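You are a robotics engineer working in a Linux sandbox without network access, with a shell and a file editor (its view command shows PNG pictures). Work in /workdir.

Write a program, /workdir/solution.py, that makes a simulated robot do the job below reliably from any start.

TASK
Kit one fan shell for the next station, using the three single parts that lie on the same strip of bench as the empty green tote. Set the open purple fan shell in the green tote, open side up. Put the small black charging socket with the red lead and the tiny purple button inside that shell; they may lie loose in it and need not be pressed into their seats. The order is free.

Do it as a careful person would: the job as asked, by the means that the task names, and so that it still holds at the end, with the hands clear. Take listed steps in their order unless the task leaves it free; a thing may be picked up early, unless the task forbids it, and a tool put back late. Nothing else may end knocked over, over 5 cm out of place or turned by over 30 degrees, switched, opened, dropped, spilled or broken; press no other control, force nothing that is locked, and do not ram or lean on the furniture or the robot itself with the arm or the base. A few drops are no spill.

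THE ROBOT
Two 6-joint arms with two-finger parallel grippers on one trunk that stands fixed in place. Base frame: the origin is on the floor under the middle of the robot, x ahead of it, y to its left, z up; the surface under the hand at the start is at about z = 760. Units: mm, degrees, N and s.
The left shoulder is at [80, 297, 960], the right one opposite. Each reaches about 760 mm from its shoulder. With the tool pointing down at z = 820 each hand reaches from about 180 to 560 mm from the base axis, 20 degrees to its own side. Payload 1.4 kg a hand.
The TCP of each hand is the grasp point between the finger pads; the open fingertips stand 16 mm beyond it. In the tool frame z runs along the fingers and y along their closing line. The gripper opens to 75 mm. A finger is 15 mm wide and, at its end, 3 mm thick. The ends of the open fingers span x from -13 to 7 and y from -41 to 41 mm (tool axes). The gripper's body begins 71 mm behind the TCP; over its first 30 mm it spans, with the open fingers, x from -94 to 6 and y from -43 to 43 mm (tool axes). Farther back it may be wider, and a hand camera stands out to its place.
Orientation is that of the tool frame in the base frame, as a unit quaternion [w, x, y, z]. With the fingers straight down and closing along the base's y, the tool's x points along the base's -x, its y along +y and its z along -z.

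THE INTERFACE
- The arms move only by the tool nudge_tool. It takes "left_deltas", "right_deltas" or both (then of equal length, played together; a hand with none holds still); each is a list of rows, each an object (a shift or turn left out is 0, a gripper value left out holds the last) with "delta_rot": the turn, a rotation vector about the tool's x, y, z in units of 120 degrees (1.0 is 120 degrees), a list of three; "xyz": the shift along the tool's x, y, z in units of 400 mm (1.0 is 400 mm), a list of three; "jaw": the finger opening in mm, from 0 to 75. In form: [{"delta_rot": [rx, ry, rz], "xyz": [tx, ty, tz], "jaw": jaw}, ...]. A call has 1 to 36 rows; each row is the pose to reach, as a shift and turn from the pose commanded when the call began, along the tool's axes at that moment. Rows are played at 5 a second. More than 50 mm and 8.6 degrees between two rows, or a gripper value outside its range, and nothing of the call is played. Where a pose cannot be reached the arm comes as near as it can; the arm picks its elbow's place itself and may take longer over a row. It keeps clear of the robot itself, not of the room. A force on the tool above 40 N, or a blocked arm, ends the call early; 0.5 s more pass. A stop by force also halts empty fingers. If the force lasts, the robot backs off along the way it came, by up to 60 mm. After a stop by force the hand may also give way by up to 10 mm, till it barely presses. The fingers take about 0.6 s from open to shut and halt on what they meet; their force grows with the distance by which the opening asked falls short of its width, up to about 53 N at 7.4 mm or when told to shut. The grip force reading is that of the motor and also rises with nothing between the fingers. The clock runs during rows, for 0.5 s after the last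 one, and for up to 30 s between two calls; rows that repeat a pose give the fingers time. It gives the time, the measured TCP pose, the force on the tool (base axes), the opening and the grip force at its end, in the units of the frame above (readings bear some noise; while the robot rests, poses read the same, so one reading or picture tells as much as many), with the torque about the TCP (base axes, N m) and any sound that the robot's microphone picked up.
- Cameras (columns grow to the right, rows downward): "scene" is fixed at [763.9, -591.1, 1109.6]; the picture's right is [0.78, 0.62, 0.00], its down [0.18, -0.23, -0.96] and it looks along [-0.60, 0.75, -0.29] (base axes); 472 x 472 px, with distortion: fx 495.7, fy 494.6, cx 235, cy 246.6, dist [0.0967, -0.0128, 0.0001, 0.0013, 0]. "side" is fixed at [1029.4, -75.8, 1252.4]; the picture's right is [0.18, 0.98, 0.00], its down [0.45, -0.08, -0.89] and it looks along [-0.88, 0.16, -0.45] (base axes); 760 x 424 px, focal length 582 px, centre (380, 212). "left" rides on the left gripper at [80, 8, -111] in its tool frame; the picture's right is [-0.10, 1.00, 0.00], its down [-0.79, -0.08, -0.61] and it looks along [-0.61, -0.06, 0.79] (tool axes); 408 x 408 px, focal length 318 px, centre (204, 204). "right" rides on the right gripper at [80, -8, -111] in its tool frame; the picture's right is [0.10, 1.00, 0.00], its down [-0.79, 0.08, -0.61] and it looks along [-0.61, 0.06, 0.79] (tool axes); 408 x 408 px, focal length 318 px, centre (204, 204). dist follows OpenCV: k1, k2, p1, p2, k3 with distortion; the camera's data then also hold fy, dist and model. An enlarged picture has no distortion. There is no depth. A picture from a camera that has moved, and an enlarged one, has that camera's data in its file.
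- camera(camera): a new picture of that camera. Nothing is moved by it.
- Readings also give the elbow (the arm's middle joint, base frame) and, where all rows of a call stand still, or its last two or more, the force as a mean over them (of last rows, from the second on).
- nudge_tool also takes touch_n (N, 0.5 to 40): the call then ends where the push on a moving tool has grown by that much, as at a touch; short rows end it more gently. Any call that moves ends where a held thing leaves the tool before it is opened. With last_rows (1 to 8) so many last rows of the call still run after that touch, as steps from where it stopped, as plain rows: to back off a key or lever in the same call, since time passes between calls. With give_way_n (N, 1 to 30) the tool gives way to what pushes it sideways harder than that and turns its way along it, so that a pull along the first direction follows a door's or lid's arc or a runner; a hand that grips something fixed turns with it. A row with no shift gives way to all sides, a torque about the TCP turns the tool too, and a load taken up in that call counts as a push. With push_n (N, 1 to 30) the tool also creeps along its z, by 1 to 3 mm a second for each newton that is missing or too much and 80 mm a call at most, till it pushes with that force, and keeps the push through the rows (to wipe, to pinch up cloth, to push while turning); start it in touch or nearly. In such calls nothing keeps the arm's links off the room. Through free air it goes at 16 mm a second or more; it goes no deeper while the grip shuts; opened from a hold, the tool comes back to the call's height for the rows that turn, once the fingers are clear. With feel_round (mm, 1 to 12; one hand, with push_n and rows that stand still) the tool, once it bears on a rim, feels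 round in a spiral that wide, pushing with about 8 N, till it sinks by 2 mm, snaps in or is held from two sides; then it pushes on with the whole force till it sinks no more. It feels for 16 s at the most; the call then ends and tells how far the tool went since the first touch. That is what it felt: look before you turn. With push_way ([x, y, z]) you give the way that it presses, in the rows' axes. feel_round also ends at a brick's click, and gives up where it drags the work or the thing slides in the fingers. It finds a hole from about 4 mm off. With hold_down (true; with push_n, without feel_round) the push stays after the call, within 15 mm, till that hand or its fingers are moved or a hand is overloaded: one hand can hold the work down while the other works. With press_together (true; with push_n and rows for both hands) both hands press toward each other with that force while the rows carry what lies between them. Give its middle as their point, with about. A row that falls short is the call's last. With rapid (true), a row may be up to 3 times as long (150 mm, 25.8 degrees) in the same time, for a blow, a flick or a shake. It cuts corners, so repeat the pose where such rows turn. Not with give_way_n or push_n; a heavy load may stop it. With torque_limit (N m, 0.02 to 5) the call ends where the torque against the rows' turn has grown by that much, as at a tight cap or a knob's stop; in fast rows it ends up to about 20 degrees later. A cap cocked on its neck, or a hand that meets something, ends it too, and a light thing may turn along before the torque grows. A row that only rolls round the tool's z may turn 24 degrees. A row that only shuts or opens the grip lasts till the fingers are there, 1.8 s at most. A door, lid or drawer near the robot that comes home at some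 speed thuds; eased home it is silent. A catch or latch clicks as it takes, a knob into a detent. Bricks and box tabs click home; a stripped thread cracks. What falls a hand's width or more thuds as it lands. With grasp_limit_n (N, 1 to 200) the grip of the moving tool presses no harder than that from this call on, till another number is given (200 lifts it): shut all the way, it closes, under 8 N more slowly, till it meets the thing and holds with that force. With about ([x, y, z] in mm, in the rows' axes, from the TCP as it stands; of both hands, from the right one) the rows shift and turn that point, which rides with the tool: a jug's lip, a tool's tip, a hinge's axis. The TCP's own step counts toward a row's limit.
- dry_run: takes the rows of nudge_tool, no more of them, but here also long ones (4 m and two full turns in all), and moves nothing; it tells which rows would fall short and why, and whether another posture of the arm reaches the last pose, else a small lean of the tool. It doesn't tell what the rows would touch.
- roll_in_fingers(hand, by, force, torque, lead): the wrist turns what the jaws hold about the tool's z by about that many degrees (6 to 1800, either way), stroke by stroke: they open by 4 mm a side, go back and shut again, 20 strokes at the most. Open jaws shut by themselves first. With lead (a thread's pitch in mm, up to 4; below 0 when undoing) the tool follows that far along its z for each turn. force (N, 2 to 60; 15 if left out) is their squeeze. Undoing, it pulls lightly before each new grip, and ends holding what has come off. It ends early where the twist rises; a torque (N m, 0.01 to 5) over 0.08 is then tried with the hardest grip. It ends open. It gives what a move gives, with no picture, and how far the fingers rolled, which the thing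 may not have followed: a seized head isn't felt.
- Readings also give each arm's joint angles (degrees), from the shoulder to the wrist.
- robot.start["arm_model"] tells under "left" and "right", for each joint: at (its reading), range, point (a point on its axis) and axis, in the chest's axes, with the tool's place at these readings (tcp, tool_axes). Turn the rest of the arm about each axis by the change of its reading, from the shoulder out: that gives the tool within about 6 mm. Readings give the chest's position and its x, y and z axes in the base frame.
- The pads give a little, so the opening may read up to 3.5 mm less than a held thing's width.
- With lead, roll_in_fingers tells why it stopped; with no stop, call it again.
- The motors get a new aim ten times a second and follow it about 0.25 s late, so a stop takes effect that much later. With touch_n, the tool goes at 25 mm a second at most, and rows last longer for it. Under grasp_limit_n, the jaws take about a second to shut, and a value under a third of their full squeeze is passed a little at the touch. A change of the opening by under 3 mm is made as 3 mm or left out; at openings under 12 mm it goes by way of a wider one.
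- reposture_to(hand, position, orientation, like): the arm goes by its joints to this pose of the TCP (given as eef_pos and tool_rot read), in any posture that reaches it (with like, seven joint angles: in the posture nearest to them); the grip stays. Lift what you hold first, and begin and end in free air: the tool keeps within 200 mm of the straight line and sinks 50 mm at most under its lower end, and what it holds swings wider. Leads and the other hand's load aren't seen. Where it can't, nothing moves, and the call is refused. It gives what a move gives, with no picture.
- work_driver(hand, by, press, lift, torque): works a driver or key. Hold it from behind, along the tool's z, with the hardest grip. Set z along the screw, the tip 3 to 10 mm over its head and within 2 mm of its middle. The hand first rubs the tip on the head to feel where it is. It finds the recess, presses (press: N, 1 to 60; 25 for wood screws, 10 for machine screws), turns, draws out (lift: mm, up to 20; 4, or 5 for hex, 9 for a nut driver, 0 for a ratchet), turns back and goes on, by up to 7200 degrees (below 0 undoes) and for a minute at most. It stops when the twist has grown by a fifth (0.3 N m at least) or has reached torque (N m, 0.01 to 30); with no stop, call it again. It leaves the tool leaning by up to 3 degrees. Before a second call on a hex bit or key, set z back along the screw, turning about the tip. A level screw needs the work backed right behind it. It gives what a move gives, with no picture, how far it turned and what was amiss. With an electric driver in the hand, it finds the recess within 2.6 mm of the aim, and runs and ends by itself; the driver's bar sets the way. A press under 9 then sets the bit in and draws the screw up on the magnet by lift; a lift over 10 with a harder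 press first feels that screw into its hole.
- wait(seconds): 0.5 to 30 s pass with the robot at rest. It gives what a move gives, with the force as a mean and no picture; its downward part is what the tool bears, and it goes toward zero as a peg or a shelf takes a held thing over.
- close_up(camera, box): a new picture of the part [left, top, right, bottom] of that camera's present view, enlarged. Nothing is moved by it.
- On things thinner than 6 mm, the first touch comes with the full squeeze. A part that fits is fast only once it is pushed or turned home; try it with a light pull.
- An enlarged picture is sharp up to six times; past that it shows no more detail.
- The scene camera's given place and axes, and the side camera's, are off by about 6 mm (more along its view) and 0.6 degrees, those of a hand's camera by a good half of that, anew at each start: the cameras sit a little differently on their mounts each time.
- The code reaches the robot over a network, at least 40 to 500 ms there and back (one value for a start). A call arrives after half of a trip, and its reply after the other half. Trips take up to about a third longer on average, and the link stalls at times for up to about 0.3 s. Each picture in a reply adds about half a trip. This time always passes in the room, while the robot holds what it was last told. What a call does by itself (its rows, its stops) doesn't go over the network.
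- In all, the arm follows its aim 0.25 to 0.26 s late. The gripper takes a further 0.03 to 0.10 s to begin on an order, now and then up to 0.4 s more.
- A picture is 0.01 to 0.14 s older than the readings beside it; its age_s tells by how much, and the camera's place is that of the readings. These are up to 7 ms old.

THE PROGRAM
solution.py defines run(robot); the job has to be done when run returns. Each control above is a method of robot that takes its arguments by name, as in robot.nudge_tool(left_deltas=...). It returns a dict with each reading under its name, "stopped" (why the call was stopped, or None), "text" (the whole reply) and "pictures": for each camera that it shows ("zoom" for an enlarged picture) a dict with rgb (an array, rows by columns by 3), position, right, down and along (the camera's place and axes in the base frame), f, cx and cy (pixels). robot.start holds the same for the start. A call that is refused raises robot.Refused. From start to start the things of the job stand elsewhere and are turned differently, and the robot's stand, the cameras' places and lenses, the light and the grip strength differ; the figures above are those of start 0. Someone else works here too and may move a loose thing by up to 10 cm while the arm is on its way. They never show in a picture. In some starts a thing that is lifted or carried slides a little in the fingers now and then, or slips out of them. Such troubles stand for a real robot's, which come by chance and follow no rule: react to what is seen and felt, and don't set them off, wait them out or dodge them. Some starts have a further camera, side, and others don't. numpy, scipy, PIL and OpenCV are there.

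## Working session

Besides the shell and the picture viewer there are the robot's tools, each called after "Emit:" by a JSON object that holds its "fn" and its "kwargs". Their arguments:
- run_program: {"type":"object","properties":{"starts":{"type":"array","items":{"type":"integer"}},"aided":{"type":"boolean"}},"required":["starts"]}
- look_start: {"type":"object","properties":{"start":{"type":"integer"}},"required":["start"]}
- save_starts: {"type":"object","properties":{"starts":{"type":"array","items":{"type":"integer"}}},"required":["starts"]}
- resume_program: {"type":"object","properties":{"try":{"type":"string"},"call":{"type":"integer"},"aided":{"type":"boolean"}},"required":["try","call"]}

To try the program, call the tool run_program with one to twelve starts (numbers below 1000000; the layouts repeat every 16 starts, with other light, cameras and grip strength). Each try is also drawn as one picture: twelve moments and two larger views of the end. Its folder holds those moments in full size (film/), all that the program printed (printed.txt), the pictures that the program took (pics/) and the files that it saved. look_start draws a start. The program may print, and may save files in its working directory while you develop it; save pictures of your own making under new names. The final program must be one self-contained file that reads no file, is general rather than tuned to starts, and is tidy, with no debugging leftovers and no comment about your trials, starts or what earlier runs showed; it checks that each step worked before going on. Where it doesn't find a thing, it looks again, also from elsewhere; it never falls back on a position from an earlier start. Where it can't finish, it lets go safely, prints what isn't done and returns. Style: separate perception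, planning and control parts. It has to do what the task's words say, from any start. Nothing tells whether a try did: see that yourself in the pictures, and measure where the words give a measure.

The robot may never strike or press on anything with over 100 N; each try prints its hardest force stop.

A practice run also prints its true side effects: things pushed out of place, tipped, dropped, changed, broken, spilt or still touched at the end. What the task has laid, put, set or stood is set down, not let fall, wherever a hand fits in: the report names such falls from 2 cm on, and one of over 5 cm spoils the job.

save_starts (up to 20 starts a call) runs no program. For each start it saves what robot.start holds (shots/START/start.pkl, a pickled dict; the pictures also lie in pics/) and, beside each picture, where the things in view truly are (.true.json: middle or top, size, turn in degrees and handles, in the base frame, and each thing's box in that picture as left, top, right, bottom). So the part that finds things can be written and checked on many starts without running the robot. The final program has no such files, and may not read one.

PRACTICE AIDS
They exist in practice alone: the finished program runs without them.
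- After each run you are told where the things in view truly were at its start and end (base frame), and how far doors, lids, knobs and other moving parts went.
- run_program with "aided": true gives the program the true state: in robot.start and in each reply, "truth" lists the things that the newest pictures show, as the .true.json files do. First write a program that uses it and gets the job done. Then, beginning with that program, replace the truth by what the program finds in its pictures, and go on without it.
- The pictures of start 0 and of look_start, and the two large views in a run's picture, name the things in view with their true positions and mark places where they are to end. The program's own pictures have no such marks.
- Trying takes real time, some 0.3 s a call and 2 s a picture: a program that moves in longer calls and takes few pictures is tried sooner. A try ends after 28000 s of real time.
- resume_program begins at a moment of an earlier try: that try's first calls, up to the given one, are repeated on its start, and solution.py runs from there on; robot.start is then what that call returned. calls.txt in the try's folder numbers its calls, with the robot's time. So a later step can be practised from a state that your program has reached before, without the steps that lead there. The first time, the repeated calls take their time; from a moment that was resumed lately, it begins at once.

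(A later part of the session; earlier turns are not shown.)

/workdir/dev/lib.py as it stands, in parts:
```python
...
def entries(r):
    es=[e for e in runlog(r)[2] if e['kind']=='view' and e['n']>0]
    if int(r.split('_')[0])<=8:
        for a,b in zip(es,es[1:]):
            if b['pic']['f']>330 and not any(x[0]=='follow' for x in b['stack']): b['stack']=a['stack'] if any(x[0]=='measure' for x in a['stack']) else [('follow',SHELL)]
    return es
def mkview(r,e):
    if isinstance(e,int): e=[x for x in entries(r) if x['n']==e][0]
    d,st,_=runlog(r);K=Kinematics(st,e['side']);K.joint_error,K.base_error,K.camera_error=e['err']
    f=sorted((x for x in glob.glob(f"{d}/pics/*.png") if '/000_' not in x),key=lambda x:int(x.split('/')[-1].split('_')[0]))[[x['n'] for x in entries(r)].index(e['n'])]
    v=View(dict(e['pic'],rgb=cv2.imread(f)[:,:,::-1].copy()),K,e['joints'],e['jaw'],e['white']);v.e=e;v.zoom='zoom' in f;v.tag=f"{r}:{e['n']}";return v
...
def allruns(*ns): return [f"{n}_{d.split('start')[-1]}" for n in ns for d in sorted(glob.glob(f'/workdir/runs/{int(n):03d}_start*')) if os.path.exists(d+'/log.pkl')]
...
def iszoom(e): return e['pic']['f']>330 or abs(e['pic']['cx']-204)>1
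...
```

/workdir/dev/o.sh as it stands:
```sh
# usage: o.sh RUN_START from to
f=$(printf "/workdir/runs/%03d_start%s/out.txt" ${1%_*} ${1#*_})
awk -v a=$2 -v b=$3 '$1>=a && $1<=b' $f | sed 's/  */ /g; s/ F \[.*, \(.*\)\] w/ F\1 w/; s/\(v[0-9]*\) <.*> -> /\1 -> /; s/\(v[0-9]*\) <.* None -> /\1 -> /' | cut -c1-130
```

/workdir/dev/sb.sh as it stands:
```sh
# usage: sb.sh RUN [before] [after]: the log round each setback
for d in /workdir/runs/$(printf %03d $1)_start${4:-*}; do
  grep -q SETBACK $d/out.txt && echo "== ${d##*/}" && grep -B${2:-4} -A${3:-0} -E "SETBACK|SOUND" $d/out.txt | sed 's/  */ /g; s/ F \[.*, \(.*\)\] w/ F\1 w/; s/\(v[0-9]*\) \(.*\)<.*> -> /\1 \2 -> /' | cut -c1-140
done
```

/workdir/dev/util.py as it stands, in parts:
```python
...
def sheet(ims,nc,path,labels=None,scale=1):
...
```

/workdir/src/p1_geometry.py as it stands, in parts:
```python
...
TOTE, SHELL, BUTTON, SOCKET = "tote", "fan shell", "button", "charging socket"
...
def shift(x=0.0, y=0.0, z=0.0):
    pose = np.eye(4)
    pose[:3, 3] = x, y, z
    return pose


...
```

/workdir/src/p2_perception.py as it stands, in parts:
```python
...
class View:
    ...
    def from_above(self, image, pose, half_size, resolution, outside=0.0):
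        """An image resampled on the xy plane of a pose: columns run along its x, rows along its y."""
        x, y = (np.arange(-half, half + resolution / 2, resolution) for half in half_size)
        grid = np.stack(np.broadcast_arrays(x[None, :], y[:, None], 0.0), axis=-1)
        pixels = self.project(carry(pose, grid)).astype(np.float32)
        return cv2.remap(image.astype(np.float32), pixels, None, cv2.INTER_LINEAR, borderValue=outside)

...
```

Emit:
{"fn": "run_program", "kwargs": {"starts": [11,12,13,14,15,16,17,19,20,22,23,25], "aided": true}}

```text
start 11: the program ran to its end; ended at 341 s after 170 calls; force stops 0; side effects: none; picture: runs/013_start11/film.png
truly, at the start (base frame, mm): fan shell middle [496.0, 238.0, 774.0], turned -107.0 degrees; passed tote middle [358.0, -49.0, 790.0], turned -164.0 degrees; charging socket middle [441.0, -196.0, 764.0], turned 130.0 degrees; small button middle [366.0, 155.0, 762.0], turned -166.0 degrees; socket lead middle [426.0, -167.0, 763.0], turned to -0.0 degrees (shut 0.0, open 105.0); marker pen middle [365.0, 450.0, 769.0], turned 90.0 degrees; kitchen scale middle [385.0, -350.0, 769.0], turned -90.0 degrees; kitchen scale tare button middle [299.0, -405.0, 779.0], slid to -0.0 (shut 0.0, open 2.0)
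truly, at the end (base frame, mm): fan shell middle [349.0, -83.0, 777.0], turned 16.0 degrees; passed tote middle [358.0, -49.0, 790.0], turned -164.0 degrees; charging socket middle [323.0, -89.0, 770.0], turned 22.0 degrees; small button middle [343.0, -84.0, 768.0], turned -79.0 degrees; kitchen scale tare button middle [299.0, -405.0, 779.0], slid to -0.0 (shut 0.0, open 2.0); marker pen middle [365.0, 450.0, 769.0], turned 90.0 degrees; counting dish middle [320.0, -522.0, 775.0], turned 93.0 degrees; kitchen scale middle [385.0, -350.0, 769.0], turned -90.0 degrees; bottom left spares cabinet drawer middle [450.0, -666.0, 783.0], slid to 0.0 (shut 0.0, open 109.0); socket lead middle [353.0, -85.0, 778.0], turned to 23.3 degrees (shut 0.0, open 105.0)
truly, parts that move: socket lead turns from 0 (shut) to 105 (open) degrees: -0 at the start, -0.4 to 23.3 on the way, 23.3 at the end; kitchen scale tare button slides from 0 (shut) to 2 (open) mm: -0 at the start, -0 to -0 on the way, -0 at the end; third left spares cabinet drawer slides from 0 (shut) to 109 (open) mm: 0 at the start, 0 to 0 on the way, 0 at the end; third middle spares cabinet drawer slides from 0 (shut) to 109 (open) mm: 0 at the start, 0 to 0 on the way, 0 at the end; bottom left spares cabinet drawer slides from 0 (shut) to 109 (open) mm: 0 at the start, 0 to 0 on the way, 0 at the end; bottom middle spares cabinet drawer slides from 0 (shut) to 109 (open) mm: 0 at the start, 0 to 0 on the way, 0 at the end
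Setback: the left hand met something on its way down
The fan shell is kitted.

start 12: the program ran to its end; ended at 249 s after 149 calls; force stops 0; side effects: none; picture: runs/013_start12/film.png
truly, at the start (base frame, mm): fan shell middle [381.0, 101.0, 774.0], turned -164.0 degrees; passed tote middle [415.0, -82.0, 790.0], turned 27.0 degrees; charging socket middle [491.0, -246.0, 764.0], turned 130.0 degrees; small button middle [425.0, 261.0, 762.0], turned 133.0 degrees; socket lead middle [476.0, -217.0, 763.0], turned to -0.0 degrees (shut 0.0, open 105.0); marker pen middle [415.0, 400.0, 769.0], turned 90.0 degrees; kitchen scale middle [435.0, -400.0, 769.0], turned -90.0 degrees; kitchen scale tare button middle [349.0, -455.0, 779.0], slid to -0.0 (shut 0.0, open 2.0)
truly, at the end (base frame, mm): fan shell middle [408.0, -65.0, 777.0], turned 43.0 degrees; passed tote middle [415.0, -82.0, 790.0], turned 27.0 degrees; charging socket middle [412.0, -64.0, 771.0], turned -134.0 degrees; small button middle [399.0, -78.0, 768.0], turned 43.0 degrees; kitchen scale tare button middle [349.0, -455.0, 779.0], slid to -0.0 (shut 0.0, open 2.0); marker pen middle [415.0, 400.0, 769.0], turned 90.0 degrees; kitchen scale middle [435.0, -400.0, 769.0], turned -90.0 degrees; counting dish middle [370.0, -572.0, 775.0], turned 93.0 degrees; socket lead middle [385.0, -81.0, 769.0], turned to 22.0 degrees (shut 0.0, open 105.0)
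truly, parts that move: socket lead turns from 0 (shut) to 105 (open) degrees: -0 at the start, -0.1 to 22 on the way, 22 at the end; kitchen scale tare button slides from 0 (shut) to 2 (open) mm: -0 at the start, -0 to -0 on the way, -0 at the end; third left spares cabinet drawer slides from 0 (shut) to 109 (open) mm: 0 at the start, 0 to 0 on the way, 0 at the end; bottom left spares cabinet drawer slides from 0 (shut) to 109 (open) mm: 0 at the start, 0 to 0 on the way, 0 at the end
The fan shell is kitted.

start 13: the program ran to its end; ended at 258 s after 171 calls; force stops 0; side effects: none; picture: runs/013_start13/film.png
truly, at the start (base frame, mm): fan shell middle [534.0, 206.0, 774.0], turned -153.0 degrees; passed tote middle [494.0, 10.0, 790.0], turned 4.0 degrees; charging socket middle [541.0, -146.0, 764.0], turned 130.0 degrees; small button middle [445.0, 204.0, 762.0], turned 173.0 degrees; socket lead middle [526.0, -117.0, 763.0], turned to -0.0 degrees (shut 0.0, open 105.0); kitchen scale tare button middle [399.0, -355.0, 779.0], slid to -0.0 (shut 0.0, open 2.0); marker pen middle [465.0, 500.0, 769.0], turned 90.0 degrees; kitchen scale middle [485.0, -300.0, 769.0], turned -90.0 degrees
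truly, at the end (base frame, mm): fan shell middle [453.0, 12.0, 777.0], turned 94.0 degrees; passed tote middle [494.0, 10.0, 790.0], turned 4.0 degrees; charging socket middle [455.0, -14.0, 772.0], turned 108.0 degrees; small button middle [461.0, 8.0, 768.0], turned 166.0 degrees; kitchen scale tare button middle [399.0, -355.0, 779.0], slid to -0.0 (shut 0.0, open 2.0); counting dish middle [420.0, -472.0, 775.0], turned 93.0 degrees; marker pen middle [465.0, 500.0, 769.0], turned 90.0 degrees; kitchen scale middle [485.0, -300.0, 769.0], turned -90.0 degrees; bottom left spares cabinet drawer middle [550.0, -616.0, 783.0], slid to 0.0 (shut 0.0, open 109.0)
truly, parts that move: socket lead turns from 0 (shut) to 105 (open) degrees: -0 at the start, -0.1 to 36.8 on the way, 36.7 at the end; kitchen scale tare button slides from 0 (shut) to 2 (open) mm: -0 at the start, -0 to -0 on the way, -0 at the end; second left spares cabinet drawer slides from 0 (shut) to 109 (open) mm: 0 at the start, 0 to 0 on the way, 0 at the end; second middle spares cabinet drawer slides from 0 (shut) to 109 (open) mm: 0 at the start, 0 to 0 on the way, 0 at the end; third middle spares cabinet drawer slides from 0 (shut) to 109 (open) mm: 0 at the start, 0 to 0 on the way, 0 at the end; bottom left spares cabinet drawer slides from 0 (shut) to 109 (open) mm: 0 at the start, 0 to 0 on the way, 0 at the end
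The fan shell is kitted.

start 14: the program ran to its end; ended at 300 s after 171 calls; force stops 0; side effects: none; picture: runs/013_start14/film.png
truly, at the start (base frame, mm): fan shell middle [456.0, 262.0, 774.0], turned -158.0 degrees; passed tote middle [433.0, -6.0, 790.0], turned -86.0 degrees; charging socket middle [491.0, -195.0, 764.0], turned 130.0 degrees; small button middle [349.0, 310.0, 762.0], turned 44.0 degrees; marker pen middle [415.0, 450.0, 769.0], turned 90.0 degrees; socket lead middle [476.0, -167.0, 763.0], turned to -0.0 degrees (shut 0.0, open 105.0); kitchen scale middle [435.0, -350.0, 769.0], turned -90.0 degrees; kitchen scale tare button middle [349.0, -405.0, 779.0], slid to -0.0 (shut 0.0, open 2.0)
truly, at the end (base frame, mm): fan shell middle [437.0, -18.0, 777.0], turned -146.0 degrees; passed tote middle [433.0, -6.0, 790.0], turned -86.0 degrees; charging socket middle [462.0, -1.0, 770.0], turned -139.0 degrees; small button middle [448.0, -15.0, 768.0], turned 34.0 degrees; kitchen scale tare button middle [349.0, -405.0, 779.0], slid to -0.0 (shut 0.0, open 2.0); counting dish middle [370.0, -522.0, 775.0], turned 93.0 degrees; marker pen middle [415.0, 450.0, 769.0], turned 90.0 degrees; kitchen scale middle [435.0, -350.0, 769.0], turned -90.0 degrees; bottom left spares cabinet drawer middle [500.0, -665.0, 783.0], slid to 0.0 (shut 0.0, open 109.0)
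truly, parts that move: socket lead turns from 0 (shut) to 105 (open) degrees: -0 at the start, -0 to 6.1 on the way, 6.1 at the end; kitchen scale tare button slides from 0 (shut) to 2 (open) mm: -0 at the start, -0 to -0 on the way, -0 at the end; bottom left spares cabinet drawer slides from 0 (shut) to 109 (open) mm: 0 at the start, 0 to 0 on the way, 0 at the end
Setback: the fan shell isn't where it was
The fan shell is kitted.

start 15: the program ran to its end; ended at 251 s after 136 calls; force stops 0; side effects: none; picture: runs/013_start15/film.png
truly, at the start (base frame, mm): fan shell middle [426.0, 294.0, 774.0], turned -134.0 degrees; passed tote middle [328.0, -14.0, 790.0], turned -93.0 degrees; charging socket middle [441.0, -196.0, 764.0], turned 130.0 degrees; small button middle [488.0, 168.0, 762.0], turned 113.0 degrees; marker pen middle [365.0, 450.0, 769.0], turned 90.0 degrees; socket lead middle [426.0, -167.0, 763.0], turned to -0.0 degrees (shut 0.0, open 105.0); kitchen scale middle [385.0, -350.0, 769.0], turned -90.0 degrees; kitchen scale tare button middle [299.0, -405.0, 779.0], slid to -0.0 (shut 0.0, open 2.0)
truly, at the end (base frame, mm): fan shell middle [325.0, -52.0, 777.0], turned 177.0 degrees; passed tote middle [328.0, -14.0, 790.0], turned -93.0 degrees; charging socket middle [354.0, -55.0, 770.0], turned -177.0 degrees; small button middle [335.0, -61.0, 768.0], turned 180.0 degrees; kitchen scale tare button middle [299.0, -405.0, 779.0], slid to -0.0 (shut 0.0, open 2.0); marker pen middle [365.0, 450.0, 769.0], turned 90.0 degrees; counting dish middle [320.0, -522.0, 775.0], turned 93.0 degrees; kitchen scale middle [385.0, -350.0, 769.0], turned -90.0 degrees; bottom left spares cabinet drawer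 middle [450.0, -665.0, 783.0], slid to 0.0 (shut 0.0, open 109.0); socket lead middle [322.0, -49.0, 768.0], turned to 2.7 degrees (shut 0.0, open 105.0)
truly, parts that move: socket lead turns from 0 (shut) to 105 (open) degrees: -0 at the start, -0.1 to 2.8 on the way, 2.7 at the end; kitchen scale tare button slides from 0 (shut) to 2 (open) mm: -0 at the start, -0 to -0 on the way, -0 at the end; bottom left spares cabinet drawer slides from 0 (shut) to 109 (open) mm: 0 at the start, 0 to 0 on the way, 0 at the end
The fan shell is kitted.

start 16: the program ran to its end; ended at 223 s after 134 calls; force stops 0; side effects: none; picture: runs/013_start16/film.png
truly, at the start (base frame, mm): fan shell middle [469.0, 280.0, 774.0], turned 49.0 degrees; passed tote middle [347.0, -3.0, 790.0], turned -68.0 degrees; charging socket middle [441.0, -196.0, 764.0], turned 130.0 degrees; small button middle [334.0, 260.0, 762.0], turned 175.0 degrees; marker pen middle [365.0, 450.0, 769.0], turned 90.0 degrees; socket lead middle [426.0, -167.0, 763.0], turned to -0.0 degrees (shut 0.0, open 105.0); kitchen scale middle [385.0, -350.0, 769.0], turned -90.0 degrees; kitchen scale tare button middle [299.0, -405.0, 779.0], slid to -0.0 (shut 0.0, open 2.0)
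truly, at the end (base frame, mm): fan shell middle [356.0, -16.0, 777.0], turned -143.0 degrees; passed tote middle [347.0, -3.0, 790.0], turned -68.0 degrees; charging socket middle [385.0, 6.0, 770.0], turned -137.0 degrees; small button middle [365.0, -13.0, 768.0], turned -49.0 degrees; kitchen scale tare button middle [299.0, -405.0, 779.0], slid to -0.0 (shut 0.0, open 2.0); marker pen middle [365.0, 450.0, 769.0], turned 90.0 degrees; counting dish middle [320.0, -522.0, 775.0], turned 93.0 degrees; kitchen scale middle [385.0, -350.0, 769.0], turned -90.0 degrees
truly, parts that move: socket lead turns from 0 (shut) to 105 (open) degrees: -0 at the start, -0.1 to 6.7 on the way, 6.7 at the end; kitchen scale tare button slides from 0 (shut) to 2 (open) mm: -0 at the start, -0 to -0 on the way, -0 at the end; bottom left spares cabinet drawer slides from 0 (shut) to 109 (open) mm: 0 at the start, 0 to 0 on the way, 0 at the end
The fan shell is kitted.

start 17: the program ran to its end; ended at 286 s after 166 calls; force stops 0; side effects: none; picture: runs/013_start17/film.png
truly, at the start (base frame, mm): fan shell middle [386.0, 260.0, 774.0], turned 53.0 degrees; passed tote middle [320.0, 63.0, 790.0], turned -91.0 degrees; charging socket middle [441.0, -146.0, 764.0], turned 130.0 degrees; small button middle [345.0, 360.0, 762.0], turned -123.0 degrees; socket lead middle [426.0, -117.0, 763.0], turned to -0.0 degrees (shut 0.0, open 105.0); marker pen middle [365.0, 500.0, 769.0], turned 90.0 degrees; kitchen scale middle [385.0, -300.0, 769.0], turned -90.0 degrees; kitchen scale tare button middle [299.0, -355.0, 779.0], slid to -0.0 (shut 0.0, open 2.0)
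truly, at the end (base frame, mm): fan shell middle [324.0, 49.0, 777.0], turned -137.0 degrees; passed tote middle [320.0, 63.0, 790.0], turned -91.0 degrees; charging socket middle [352.0, 78.0, 770.0], turned -132.0 degrees; small button middle [331.0, 55.0, 768.0], turned -43.0 degrees; kitchen scale tare button middle [299.0, -355.0, 779.0], slid to -0.0 (shut 0.0, open 2.0); counting dish middle [320.0, -472.0, 775.0], turned 93.0 degrees; marker pen middle [365.0, 500.0, 769.0], turned 90.0 degrees; kitchen scale middle [385.0, -300.0, 769.0], turned -90.0 degrees; second left spares cabinet drawer middle [450.0, -615.0, 899.0], slid to 0.0 (shut 0.0, open 109.0); third left spares cabinet drawer middle [450.0, -615.0, 841.0], slid to 0.0 (shut 0.0, open 109.0); bottom left spares cabinet drawer middle [450.0, -615.0, 783.0], slid to 0.0 (shut 0.0, open 109.0); second middle spares cabinet drawer middle [450.0, -705.0, 899.0], slid to 0.0 (shut 0.0, open 109.0); third middle spares cabinet drawer middle [450.0, -705.0, 841.0], slid to 0.0 (shut 0.0, open 109.0); bottom middle spares cabinet drawer middle [450.0, -705.0, 783.0], slid to 0.0 (shut 0.0, open 109.0); socket lead middle [325.0, 60.0, 768.0], turned to 4.1 degrees (shut 0.0, open 105.0); third right spares cabinet drawer middle [450.0, -794.0, 841.0], slid to 0.0 (shut 0.0, open 109.0)
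truly, parts that move: socket lead turns from 0 (shut) to 105 (open) degrees: -0 at the start, -0.1 to 4.1 on the way, 4.1 at the end; kitchen scale tare button slides from 0 (shut) to 2 (open) mm: -0 at the start, -0 to -0 on the way, -0 at the end; top left spares cabinet drawer slides from 0 (shut) to 109 (open) mm: 0 at the start, 0 to 0 on the way, 0 at the end; second left spares cabinet drawer slides from 0 (shut) to 109 (open) mm: 0 at the start, 0 to 0 on the way, 0 at the end; third left spares cabinet drawer slides from 0 (shut) to 109 (open) mm: 0 at the start, 0 to 0 on the way, 0 at the end; bottom left spares cabinet drawer slides from 0 (shut) to 109 (open) mm: 0 at the start, 0 to 0 on the way, 0 at the end; top middle spares cabinet drawer slides from 0 (shut) to 109 (open) mm: 0 at the start, 0 to 0 on the way, 0 at the end; second middle spares cabinet drawer slides from 0 (shut) to 109 (open) mm: 0 at the start, 0 to 0 on the way, 0 at the end
Setback: the fan shell isn't where it was
The fan shell is kitted.

start 19: the program ran to its end; ended at 211 s after 134 calls; force stops 0; side effects: none; picture: runs/013_start19/film.png
truly, at the start (base frame, mm): fan shell middle [465.0, 173.0, 774.0], turned -162.0 degrees; passed tote middle [387.0, 14.0, 790.0], turned 180.0 degrees; charging socket middle [491.0, -195.0, 764.0], turned 130.0 degrees; small button middle [342.0, 159.0, 762.0], turned 84.0 degrees; socket lead middle [476.0, -167.0, 763.0], turned to -0.0 degrees (shut 0.0, open 105.0); marker pen middle [415.0, 450.0, 769.0], turned 90.0 degrees; kitchen scale middle [435.0, -350.0, 769.0], turned -90.0 degrees; kitchen scale tare button middle [349.0, -405.0, 779.0], slid to -0.0 (shut 0.0, open 2.0)
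truly, at the end (base frame, mm): fan shell middle [408.0, 38.0, 777.0], turned 179.0 degrees; passed tote middle [387.0, 14.0, 790.0], turned 180.0 degrees; charging socket middle [442.0, 38.0, 770.0], turned -174.0 degrees; small button middle [412.0, 35.0, 768.0], turned -1.0 degrees; kitchen scale tare button middle [349.0, -405.0, 779.0], slid to -0.0 (shut 0.0, open 2.0); counting dish middle [370.0, -522.0, 775.0], turned 93.0 degrees; kitchen scale middle [435.0, -350.0, 769.0], turned -90.0 degrees; bottom left spares cabinet drawer middle [500.0, -665.0, 783.0], slid to 0.0 (shut 0.0, open 109.0)
truly, parts that move: socket lead turns from 0 (shut) to 105 (open) degrees: -0 at the start, -0.1 to 6.5 on the way, 6.5 at the end; kitchen scale tare button slides from 0 (shut) to 2 (open) mm: -0 at the start, -0 to -0 on the way, -0 at the end; bottom left spares cabinet drawer slides from 0 (shut) to 109 (open) mm: 0 at the start, 0 to 0 on the way, 0 at the end
The fan shell is kitted.

start 20: the program ran to its end; ended at 249 s after 142 calls; force stops 0; side effects: none; picture: runs/013_start20/film.png
truly, at the start (base frame, mm): fan shell middle [557.0, 216.0, 774.0], turned 134.0 degrees; passed tote middle [449.0, 25.0, 790.0], turned 13.0 degrees; charging socket middle [541.0, -196.0, 764.0], turned 130.0 degrees; small button middle [423.0, 324.0, 762.0], turned -12.0 degrees; marker pen middle [465.0, 450.0, 769.0], turned 90.0 degrees; socket lead middle [526.0, -167.0, 763.0], turned to -0.0 degrees (shut 0.0, open 105.0); kitchen scale middle [485.0, -350.0, 769.0], turned -90.0 degrees; kitchen scale tare button middle [399.0, -405.0, 779.0], slid to -0.0 (shut 0.0, open 2.0)
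truly, at the end (base frame, mm): fan shell middle [410.0, 14.0, 777.0], turned 102.0 degrees; passed tote middle [449.0, 25.0, 790.0], turned 13.0 degrees; charging socket middle [413.0, -13.0, 771.0], turned 105.0 degrees; small button middle [408.0, 6.0, 768.0], turned -75.0 degrees; kitchen scale tare button middle [399.0, -405.0, 779.0], slid to -0.0 (shut 0.0, open 2.0); counting dish middle [420.0, -522.0, 775.0], turned 93.0 degrees; marker pen middle [465.0, 450.0, 769.0], turned 90.0 degrees; kitchen scale middle [485.0, -350.0, 769.0], turned -90.0 degrees; third left spares cabinet drawer middle [550.0, -666.0, 841.0], slid to 0.0 (shut 0.0, open 109.0); bottom left spares cabinet drawer middle [550.0, -666.0, 783.0], slid to 0.0 (shut 0.0, open 109.0)
truly, parts that move: socket lead turns from 0 (shut) to 105 (open) degrees: -0 at the start, -0.1 to 25.6 on the way, 25.6 at the end; kitchen scale tare button slides from 0 (shut) to 2 (open) mm: -0 at the start, -0 to -0 on the way, -0 at the end; third left spares cabinet drawer slides from 0 (shut) to 109 (open) mm: 0 at the start, 0 to 0 on the way, 0 at the end; bottom left spares cabinet drawer slides from 0 (shut) to 109 (open) mm: 0 at the start, 0 to 0 on the way, 0 at the end
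The fan shell is kitted.

start 22: the program ran to its end; ended at 226 s after 147 calls; force stops 0; side effects: none; picture: runs/013_start22/film.png
truly, at the start (base frame, mm): fan shell middle [426.0, 270.0, 774.0], turned -15.0 degrees; passed tote middle [381.0, 31.0, 790.0], turned 12.0 degrees; charging socket middle [491.0, -195.0, 764.0], turned 130.0 degrees; small button middle [351.0, 197.0, 762.0], turned 119.0 degrees; socket lead middle [476.0, -167.0, 763.0], turned to -0.0 degrees (shut 0.0, open 105.0); marker pen middle [415.0, 450.0, 769.0], turned 90.0 degrees; kitchen scale middle [435.0, -350.0, 769.0], turned -90.0 degrees
truly, at the end (base frame, mm): fan shell middle [366.0, -6.0, 777.0], turned 12.0 degrees; passed tote middle [381.0, 31.0, 790.0], turned 12.0 degrees; charging socket middle [332.0, -13.0, 771.0], turned 17.0 degrees; small button middle [354.0, -6.0, 768.0], turned 101.0 degrees; kitchen scale tare button middle [349.0, -405.0, 779.0], slid to -0.0 (shut 0.0, open 2.0); marker pen middle [415.0, 450.0, 769.0], turned 90.0 degrees; counting dish middle [370.0, -522.0, 775.0], turned 93.0 degrees; kitchen scale middle [435.0, -350.0, 769.0], turned -90.0 degrees; bottom left spares cabinet drawer middle [500.0, -665.0, 783.0], slid to 0.0 (shut 0.0, open 109.0)
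truly, parts that move: socket lead turns from 0 (shut) to 105 (open) degrees: -0 at the start, -0.1 to 11.6 on the way, 11.6 at the end; kitchen scale tare button slides from 0 (shut) to 2 (open) mm: -0 at the start, -0 to -0 on the way, -0 at the end; bottom left spares cabinet drawer slides from 0 (shut) to 109 (open) mm: 0 at the start, 0 to 0 on the way, 0 at the end
The fan shell is kitted.

start 23: the program ran to its end; ended at 243 s after 146 calls; force stops 0; side effects: none; picture: runs/013_start23/film.png
truly, at the start (base frame, mm): fan shell middle [413.0, 342.0, 774.0], turned -94.0 degrees; passed tote middle [354.0, 41.0, 790.0], turned -145.0 degrees; charging socket middle [441.0, -146.0, 764.0], turned 130.0 degrees; small button middle [316.0, 230.0, 762.0], turned 67.0 degrees; marker pen middle [365.0, 500.0, 769.0], turned 90.0 degrees; socket lead middle [426.0, -117.0, 763.0], turned to -0.0 degrees (shut 0.0, open 105.0); kitchen scale middle [385.0, -300.0, 769.0], turned -90.0 degrees; kitchen scale tare button middle [299.0, -355.0, 779.0], slid to -0.0 (shut 0.0, open 2.0)
truly, at the end (base frame, mm): fan shell middle [353.0, 1.0, 777.0], turned 34.0 degrees; passed tote middle [354.0, 41.0, 790.0], turned -145.0 degrees; charging socket middle [332.0, -11.0, 771.0], turned 39.0 degrees; small button middle [346.0, 1.0, 768.0], turned -127.0 degrees; kitchen scale tare button middle [299.0, -355.0, 779.0], slid to -0.0 (shut 0.0, open 2.0); counting dish middle [320.0, -472.0, 775.0], turned 93.0 degrees; marker pen middle [365.0, 500.0, 769.0], turned 90.0 degrees; kitchen scale middle [385.0, -300.0, 769.0], turned -90.0 degrees; third left spares cabinet drawer middle [450.0, -616.0, 841.0], slid to 0.0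 (shut 0.0, open 109.0); bottom left spares cabinet drawer middle [450.0, -616.0, 783.0], slid to 0.0 (shut 0.0, open 109.0); top drawer unit drawer middle [356.0, -580.0, 560.0], slid to 0.0 (shut 0.0, open 165.0)
truly, parts that move: socket lead turns from 0 (shut) to 105 (open) degrees: -0 at the start, -0.1 to 20.6 on the way, 20.6 at the end; kitchen scale tare button slides from 0 (shut) to 2 (open) mm: -0 at the start, -0 to -0 on the way, -0 at the end; third left spares cabinet drawer slides from 0 (shut) to 109 (open) mm: 0 at the start, 0 to 0 on the way, 0 at the end; bottom left spares cabinet drawer slides from 0 (shut) to 109 (open) mm: 0 at the start, 0 to 0 on the way, 0 at the end; top drawer unit drawer slides from 0 (shut) to 165 (open) mm: 0 at the start, 0 to 0 on the way, 0 at the end
The fan shell is kitted.

start 25: the program ran to its end; ended at 327 s after 175 calls; force stops 0; side effects: none; picture: runs/013_start25/film.png
truly, at the start (base frame, mm): fan shell middle [553.0, 334.0, 774.0], turned -82.0 degrees; passed tote middle [430.0, -34.0, 790.0], turned -146.0 degrees; charging socket middle [491.0, -196.0, 764.0], turned 130.0 degrees; small button middle [346.0, 315.0, 762.0], turned 53.0 degrees; marker pen middle [415.0, 450.0, 769.0], turned 90.0 degrees; socket lead middle [476.0, -167.0, 763.0], turned to -0.0 degrees (shut 0.0, open 105.0); kitchen scale middle [435.0, -350.0, 769.0], turned -90.0 degrees
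truly, at the end (base frame, mm): fan shell middle [426.0, -24.0, 777.0], turned 49.0 degrees; passed tote middle [430.0, -34.0, 790.0], turned -146.0 degrees; charging socket middle [412.0, -39.0, 771.0], turned 54.0 degrees; small button middle [422.0, -24.0, 768.0], turned -128.0 degrees; kitchen scale tare button middle [349.0, -405.0, 779.0], slid to -0.0 (shut 0.0, open 2.0); counting dish middle [370.0, -522.0, 775.0], turned 93.0 degrees; marker pen middle [415.0, 450.0, 769.0], turned 90.0 degrees; kitchen scale middle [435.0, -350.0, 769.0], turned -90.0 degrees; bottom left spares cabinet drawer middle [500.0, -666.0, 783.0], slid to 0.0 (shut 0.0, open 109.0)
truly, parts that move: socket lead turns from 0 (shut) to 105 (open) degrees: -0 at the start, -0.5 to 21.6 on the way, 21.6 at the end; kitchen scale tare button slides from 0 (shut) to 2 (open) mm: -0 at the start, -0 to -0 on the way, -0 at the end; bottom left spares cabinet drawer slides from 0 (shut) to 109 (open) mm: 0 at the start, 0 to 0 on the way, 0 at the end
Setback: stopped in row 5 (left hand): the held thing left the tool; the commanded pose is now the measured one
Setback: the fan shell didn't get down to the tote's floor
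The fan shell is kitted.
```

```bash
cd /workdir; bash dev/sb.sh 13 9 3 11;  bash dev/sb.sh 13 4 0 14; grep -n -E ">> |SETBACK" runs/013_start25/out.txt | cut -c1-80 | head -20
```

```text
== 013_start11
 91.2 TRUE fan shell ([498.0, 238.0, 862.0], -108.0, 0)
 91.2 g 38 l [497. 244.4 854. ] miss [1.4 0.1 3.8] F-2.4 w 43.3
 96.9 TRUE fan shell ([352.0, -81.0, 858.0], 17.0, 2)
 96.9 g 39 l [333.8 -85.7 854. ] miss [ 3. -0.8 2.6] F0.4 w 43.3
 96.9 track_tote v40  -> <[351.1, -52.7, 760.0] y16 t0>
 99.7 TRUE fan shell ([350.0, -84.0, 813.0], 17.0, 1)
 99.7 g 41 l [335.1 -90.4 814. ] miss [ 0.3 0.7 -1.5] F-1.2 w 43.3
 101.6 TRUE fan shell ([352.0, -87.0, 792.0], 16.0, 1)
 101.6 g 42 l [335.1 -90.4 785. ] miss [ 2.3 -2.8 6.3] F2.2 w 43.3
 101.6 !! SETBACK 42 the left hand met something on its way down
 103.0 jaw 43 0 -> 43.3 16.3
 103.0 >> put fan shell [-5.0, 12.0, 0.0, 0.0, 0.0]
 105.3 TRUE fan shell ([351.0, -86.0, 818.0], 16.0, 1)
== 013_start14
 63.8 TRUE fan shell ([478.0, 214.0, 774.0], -163.0, 0)
 63.8 g 29 l [459. 264.6 807. ] miss [-1.8 -0.6 -0.4] F1.5 w 75.0
 63.8 find_shell v30  -> Fit(<[491.9, 218.9, 760.0] y18 t0> m0.50 o0.00 s0.61)
 63.8 track v30 fan shell <[454.9, 262.9, 760.0] y-158 t0>  -> None
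 63.8 !! SETBACK 30 the fan shell isn't where it was
3:   0.0 >> free_hand 
9:   2.3 >> calibrate 
10:   2.3 >> search  tote
37:  23.7 >> prepare  fan shell
39:  30.9 >> calibrate 
40:  30.9 >> search  tote
64:  52.5 >> measure  fan shell
70:  57.5 >> pick  fan shell [-5.0, 12.0, 0.0, 0.0, 4.0]
85:  77.5 >> put  fan shell [-5.0, 12.0, 0.0, 0.0, 4.0]
88:  80.8 !! SETBACK 37 stopped in row 5 (left hand): the held thing left the to
91:  82.0 >> free_hand 
94:  85.5 >> prepare  fan shell
95:  85.5 >> measure  fan shell
101:  90.5 >> pick  fan shell [-5.0, 12.0, 180.0, 0.0, -4.0]
115: 108.8 >> put  fan shell [-5.0, 12.0, 180.0, 0.0, -4.0]
133: 130.4 !! SETBACK 63 the fan shell didn't get down to the tote's floor
135: 131.7 >> put  fan shell [-5.0, 12.0, 180.0, 0.0, -4.0]
154: 147.2 >> free_hand 
158: 152.1 >> inspect 
163: 156.9 >> free_hand 
```

```bash
cd /workdir && bash dev/o.sh 13_25 72 185 | grep -v -E "find_button|find_socket|track_tote" | awk '!/ g /||(++k%3==0)' | cut -c1-120
```

```text
 74.6 find_shell v35 -> Fit(<[554.6, 334.4, 760.0] y-82 t0> m0.34 o0.00 s0.98)
 74.6 track v35 fan shell <[556.3, 334.3, 760.0] y-82 t0> <[430.1, -35.3, 760.0] y34 t0> -> <[554.6, 334.4, 760.0] y-82 
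 77.5 TRUE fan shell ([552.0, 334.0, 774.0], -82.0, 0)
 77.5 jaw 36 0 -> 44.0 15.5
 77.5 >> put fan shell [-5.0, 12.0, 0.0, 0.0, 4.0]
 80.8 TRUE fan shell ([557.0, 337.0, 774.0], -90.0, 0)
 80.8 STOP 37 stopped in row 5 (left hand): the held thing left the tool; the commanded pose is now the measured one
 80.8 !! SETBACK 37 stopped in row 5 (left hand): the held thing left the tool; the commanded pose is now the measured o
 80.8 g 37 l [552.9 339.7 804. ] miss [-1.3 -0.4 0.2] F-0.4 w 14.5
 82.0 jaw 38 0 -> 0.0 2.3
 82.0 >> free_hand 
 85.5 jaw 40 75.0 -> 74.8 0.2
 85.5 >> prepare fan shell
 85.5 >> measure fan shell
 90.5 find_shell v42 -> Fit(<[559.9, 337.6, 760.0] y-90 t0> m0.63 o0.00 s1.00)
 90.5 find_shell v43 -> Fit(<[560.2, 337.5, 760.0] y-89 t0> m0.66 o0.00 s1.00)
 90.5 choose_grip -> [-5.0, 12.0, 180.0, 0.0, -4.0]
 90.5 >> pick fan shell [-5.0, 12.0, 180.0, 0.0, -4.0]
 97.2 g 44 l [560.4 342. 842. ] miss [-1.6 0.3 -2.7] F0.0 w 74.8
 97.2 track v46 fan shell <[560.2, 337.5, 760.0] y-89 t0> <[430.1, -35.3, 760.0] y34 t0> -> <[561.7, 335.0, 760.0] y-90 
 99.9 find_shell v48 -> Fit(<[560.8, 334.8, 760.0] y-90 t0> m0.46 o0.00 s0.90)
 99.9 track v48 fan shell <[561.7, 335.0, 760.0] y-90 t0> <[430.1, -35.3, 760.0] y34 t0> -> <[560.8, 334.8, 760.0] y-90 
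 102.6 jaw 49 57 -> 56.8 0.1
 105.8 g 51 l [561. 339.3 774.2] miss [-1. -0.1 -4.1] F1.6 w 56.8
 105.8 find_shell v52 -> Fit(<[559.1, 336.1, 760.0] y-90 t0> m0.30 o0.00 s0.91)
 105.8 track v52 fan shell <[560.8, 334.8, 760.0] y-90 t0> <[430.1, -35.3, 760.0] y34 t0> -> <[559.1, 336.1, 760.0] y-90
 108.8 TRUE fan shell ([556.0, 337.0, 774.0], -90.0, 0)
 108.8 jaw 53 0 -> 44.0 15.8
 108.8 >> put fan shell [-5.0, 12.0, 180.0, 0.0, -4.0]
 111.0 TRUE fan shell ([554.0, 336.0, 802.0], -90.0, 0)
 112.9 TRUE fan shell ([552.0, 336.0, 854.0], -90.0, 4)
 120.9 TRUE fan shell ([421.0, -19.0, 852.0], 50.0, 5)
 121.9 TRUE fan shell ([420.0, -22.0, 843.0], 49.0, 5)
 121.9 g 57 l [418.2 -25.5 854. ] miss [ 0.5 -0.1 -2.4] F-0.8 w 43.2
 124.2 TRUE fan shell ([421.0, -25.0, 801.0], 48.0, 5)
 125.9 TRUE fan shell ([420.0, -24.0, 780.0], 49.0, 3)
 127.5 TRUE fan shell ([421.0, -24.0, 780.0], 48.0, 3)
 127.5 g 61 l [421.1 -26.4 784.3] miss [-1.5 0.5 3.1] F3.9 w 43.2
 129.2 TRUE fan shell ([421.0, -24.0, 779.0], 48.0, 2)
 130.4 touch_down left <[421.1, -26.4, 790.0] y49 t0> -> 12.12
 130.4 !! SETBACK 63 the fan shell didn't get down to the tote's floor
 131.7 jaw 64 0 -> 43.2 15.8
 131.7 >> put fan shell [-5.0, 12.0, 180.0, 0.0, -4.0]
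 133.7 TRUE fan shell ([420.0, -23.0, 807.0], 48.0, 2)
 135.6 TRUE fan shell ([420.0, -22.0, 844.0], 48.0, 2)
 135.6 g 66 l [419.1 -26. 854. ] miss [-0.1 0.9 -1. ] F-2.0 w 43.2
 137.2 TRUE fan shell ([422.0, -26.0, 853.0], 48.0, 2)
 137.2 TRUE fan shell ([422.0, -25.0, 853.0], 48.0, 2)
 139.6 TRUE fan shell ([424.0, -24.0, 809.0], 48.0, 3)
 141.2 TRUE fan shell ([424.0, -23.0, 779.0], 48.0, 2)
 141.2 g 70 l [423.5 -24.8 785. ] miss [-0.5 0. 1.5] F2.3 w 43.2
 142.8 TRUE fan shell ([425.0, -23.0, 779.0], 49.0, 2)
 145.7 touch_down left <[423.5, -24.8, 790.0] y49 t0> -> 11.86
 147.2 TRUE fan shell ([425.0, -23.0, 777.0], 49.0, 0)
 147.2 jaw 74 55.2 -> 55.2 0.1
 147.2 >> free_hand 
 149.1 g 75 l [423.1 -25.7 821.9] miss [-0. 1.1 -4.8] F-1.4 w 55.2
 152.1 jaw 77 75.0 -> 75.0 0.0
 152.1 >> inspect 
 156.9 find_shell v79 -> Fit(<[428.2, -26.8, 763.0] y49 t0> m0.68 o0.00 s1.00)
 156.9 find_shell v80 -> Fit(<[428.2, -27.1, 763.0] y49 t0> m0.71 o0.00 s1.00)
 156.9 >> free_hand 
 156.9 >> prepare button
 156.9 >> search button
 161.5 g 81 l [385. 220.9 938. ] miss [-0.1 0.1 -0.7] F0.7 w 75.0
 161.5 find_shell v82 -> Fit(<[445.3, 5.1, 763.0] y-130 t0> m0.36 o0.00 s0.70)
 161.5 >> measure button
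 164.7 find_shell v84 -> None
 164.7 find_shell v85 -> None
 164.7 choose_grip -> [0.0, 0.0, 0.0, 0.0, 0.0]
 164.7 >> pick button [0.0, 0.0, 0.0, 0.0, 0.0]
 172.7 track v88 button <[342.4, 316.9, 760.0] y50 t0> <[435.4, -34.7, 760.0] y34 t0> -> <[344.2, 314.4, 760.0] y50 t0>
 175.6 g 89 l [343.8 314. 795. ] miss [-0.5 1.6 -1.5] F3.2 w 75.0
 175.6 track v90 button <[344.2, 314.4, 760.0] y50 t0> <[435.4, -34.7, 760.0] y34 t0> -> <[342.9, 312.9, 760.0] y50 t0>
 180.3 jaw 91 26 -> 26.0 0.0
```

```bash
cd /workdir && cat > dev/td.sh <<'EOF'
for d in /workdir/runs/$(printf %03d $1)_start*; do echo -n "${d##*start}: "; awk '/>> pick/{printf " |%s", substr($4,1,3)} />> put/{printf " >"} /touch_down/{printf " %.1f",$NF} / jaw [0-9]* 0 ->/{printf " (%s)",$6}' $d/out.txt; echo; done
EOF
bash dev/td.sh 12; bash dev/td.sh 13; cat > dev/t17.py <<'EOF'
from lib import *
ims=[];lab=[]
for r in allruns(*map(int,sys.argv[1:])):
    es=[e for e in entries(r) if iszoom(e)]
    v=mkview(r,es[-1]);sh=v.e['poses'][SHELL]
    im=np.dstack([v.from_above(v.rgb[...,c],sh@shift(z=12),(66,36),0.36) for c in range(3)]).astype(np.uint8)
    ims.append(im);lab.append(v.tag)
sheet(ims,4,'view/a.png',lab,1)
EOF
python dev/t17.py 12 13
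```

```text
10:  |fan (43.2) > 1.7 |but -6.6 -0.0 (9.6) > 6.7 |cha -0.2 (11.1) > 1.4
3:  |fan |fan (43.4) > 0.0 |but -2.8 |but -0.1 (9.6) > 5.1 |cha -1.0 (10.8) > 2.5
5:  |fan (43.3) > 3.6 |but -1.7 (9.5) > 5.3 |cha 3.0 (11.0) > 0.5
8:  |fan (43.2) > 0.7 |but -1.4 (9.6) > 2.9 |cha 0.2 -1.4 (0.0) |cha 0.6 (11.0) > 5.0
11:  |fan (43.3) > (43.3) > 2.7 |but -3.4 0.5 (9.8) > 5.3 |cha -3.2 0.1 (11.3) > 3.1
12:  |fan (43.1) > 3.2 |but -3.0 0.1 (7.3) > 4.6 |cha -1.6 (11.0) > 2.4
13:  |fan (43.2) > 4.5 |but -3.3 -0.7 (9.4) > 3.2 |cha -3.7 0.7 (10.9) > 8.1
14:  |fan |fan (43.4) > 0.8 |but -1.8 (7.1) > 3.3 |cha -0.9 0.3 0.1 (10.8) > 1.6
15:  |fan (43.5) > 0.7 |but -1.4 (7.2) > 5.9 |cha -1.7 (11.1) > 1.6
16:  |fan (43.2) > 4.4 |but -4.7 (9.7) > 5.6 |cha 0.1 (11.0) > 2.6
17:  |fan |fan (43.5) > 1.3 |but -1.4 -0.1 (9.7) > 1.9 |cha -3.1 (11.1) > 4.4
19:  |fan (43.2) > 0.0 |but -1.6 (7.4) > 2.1 |cha 1.0 (11.0) > 2.4
20:  |fan (43.2) > -1.3 |but 0.6 (7.2) > 6.2 |cha -0.6 (11.2) > 1.6
22:  |fan (43.2) > 1.2 |but -2.6 -0.3 (9.6) > 3.2 |cha -0.4 (11.0) > 1.3
23:  |fan (43.5) > 1.1 |but -1.4 (8.7) > 3.1 |cha -1.5 0.2 (11.3) > 3.5
25:  |fan (44.0) > (0.0) |fan (44.0) > 12.1 (43.2) > 11.9 |but -1.3 (7.2) > 1.8 |cha 0.1 (11.0) > 2.4
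```

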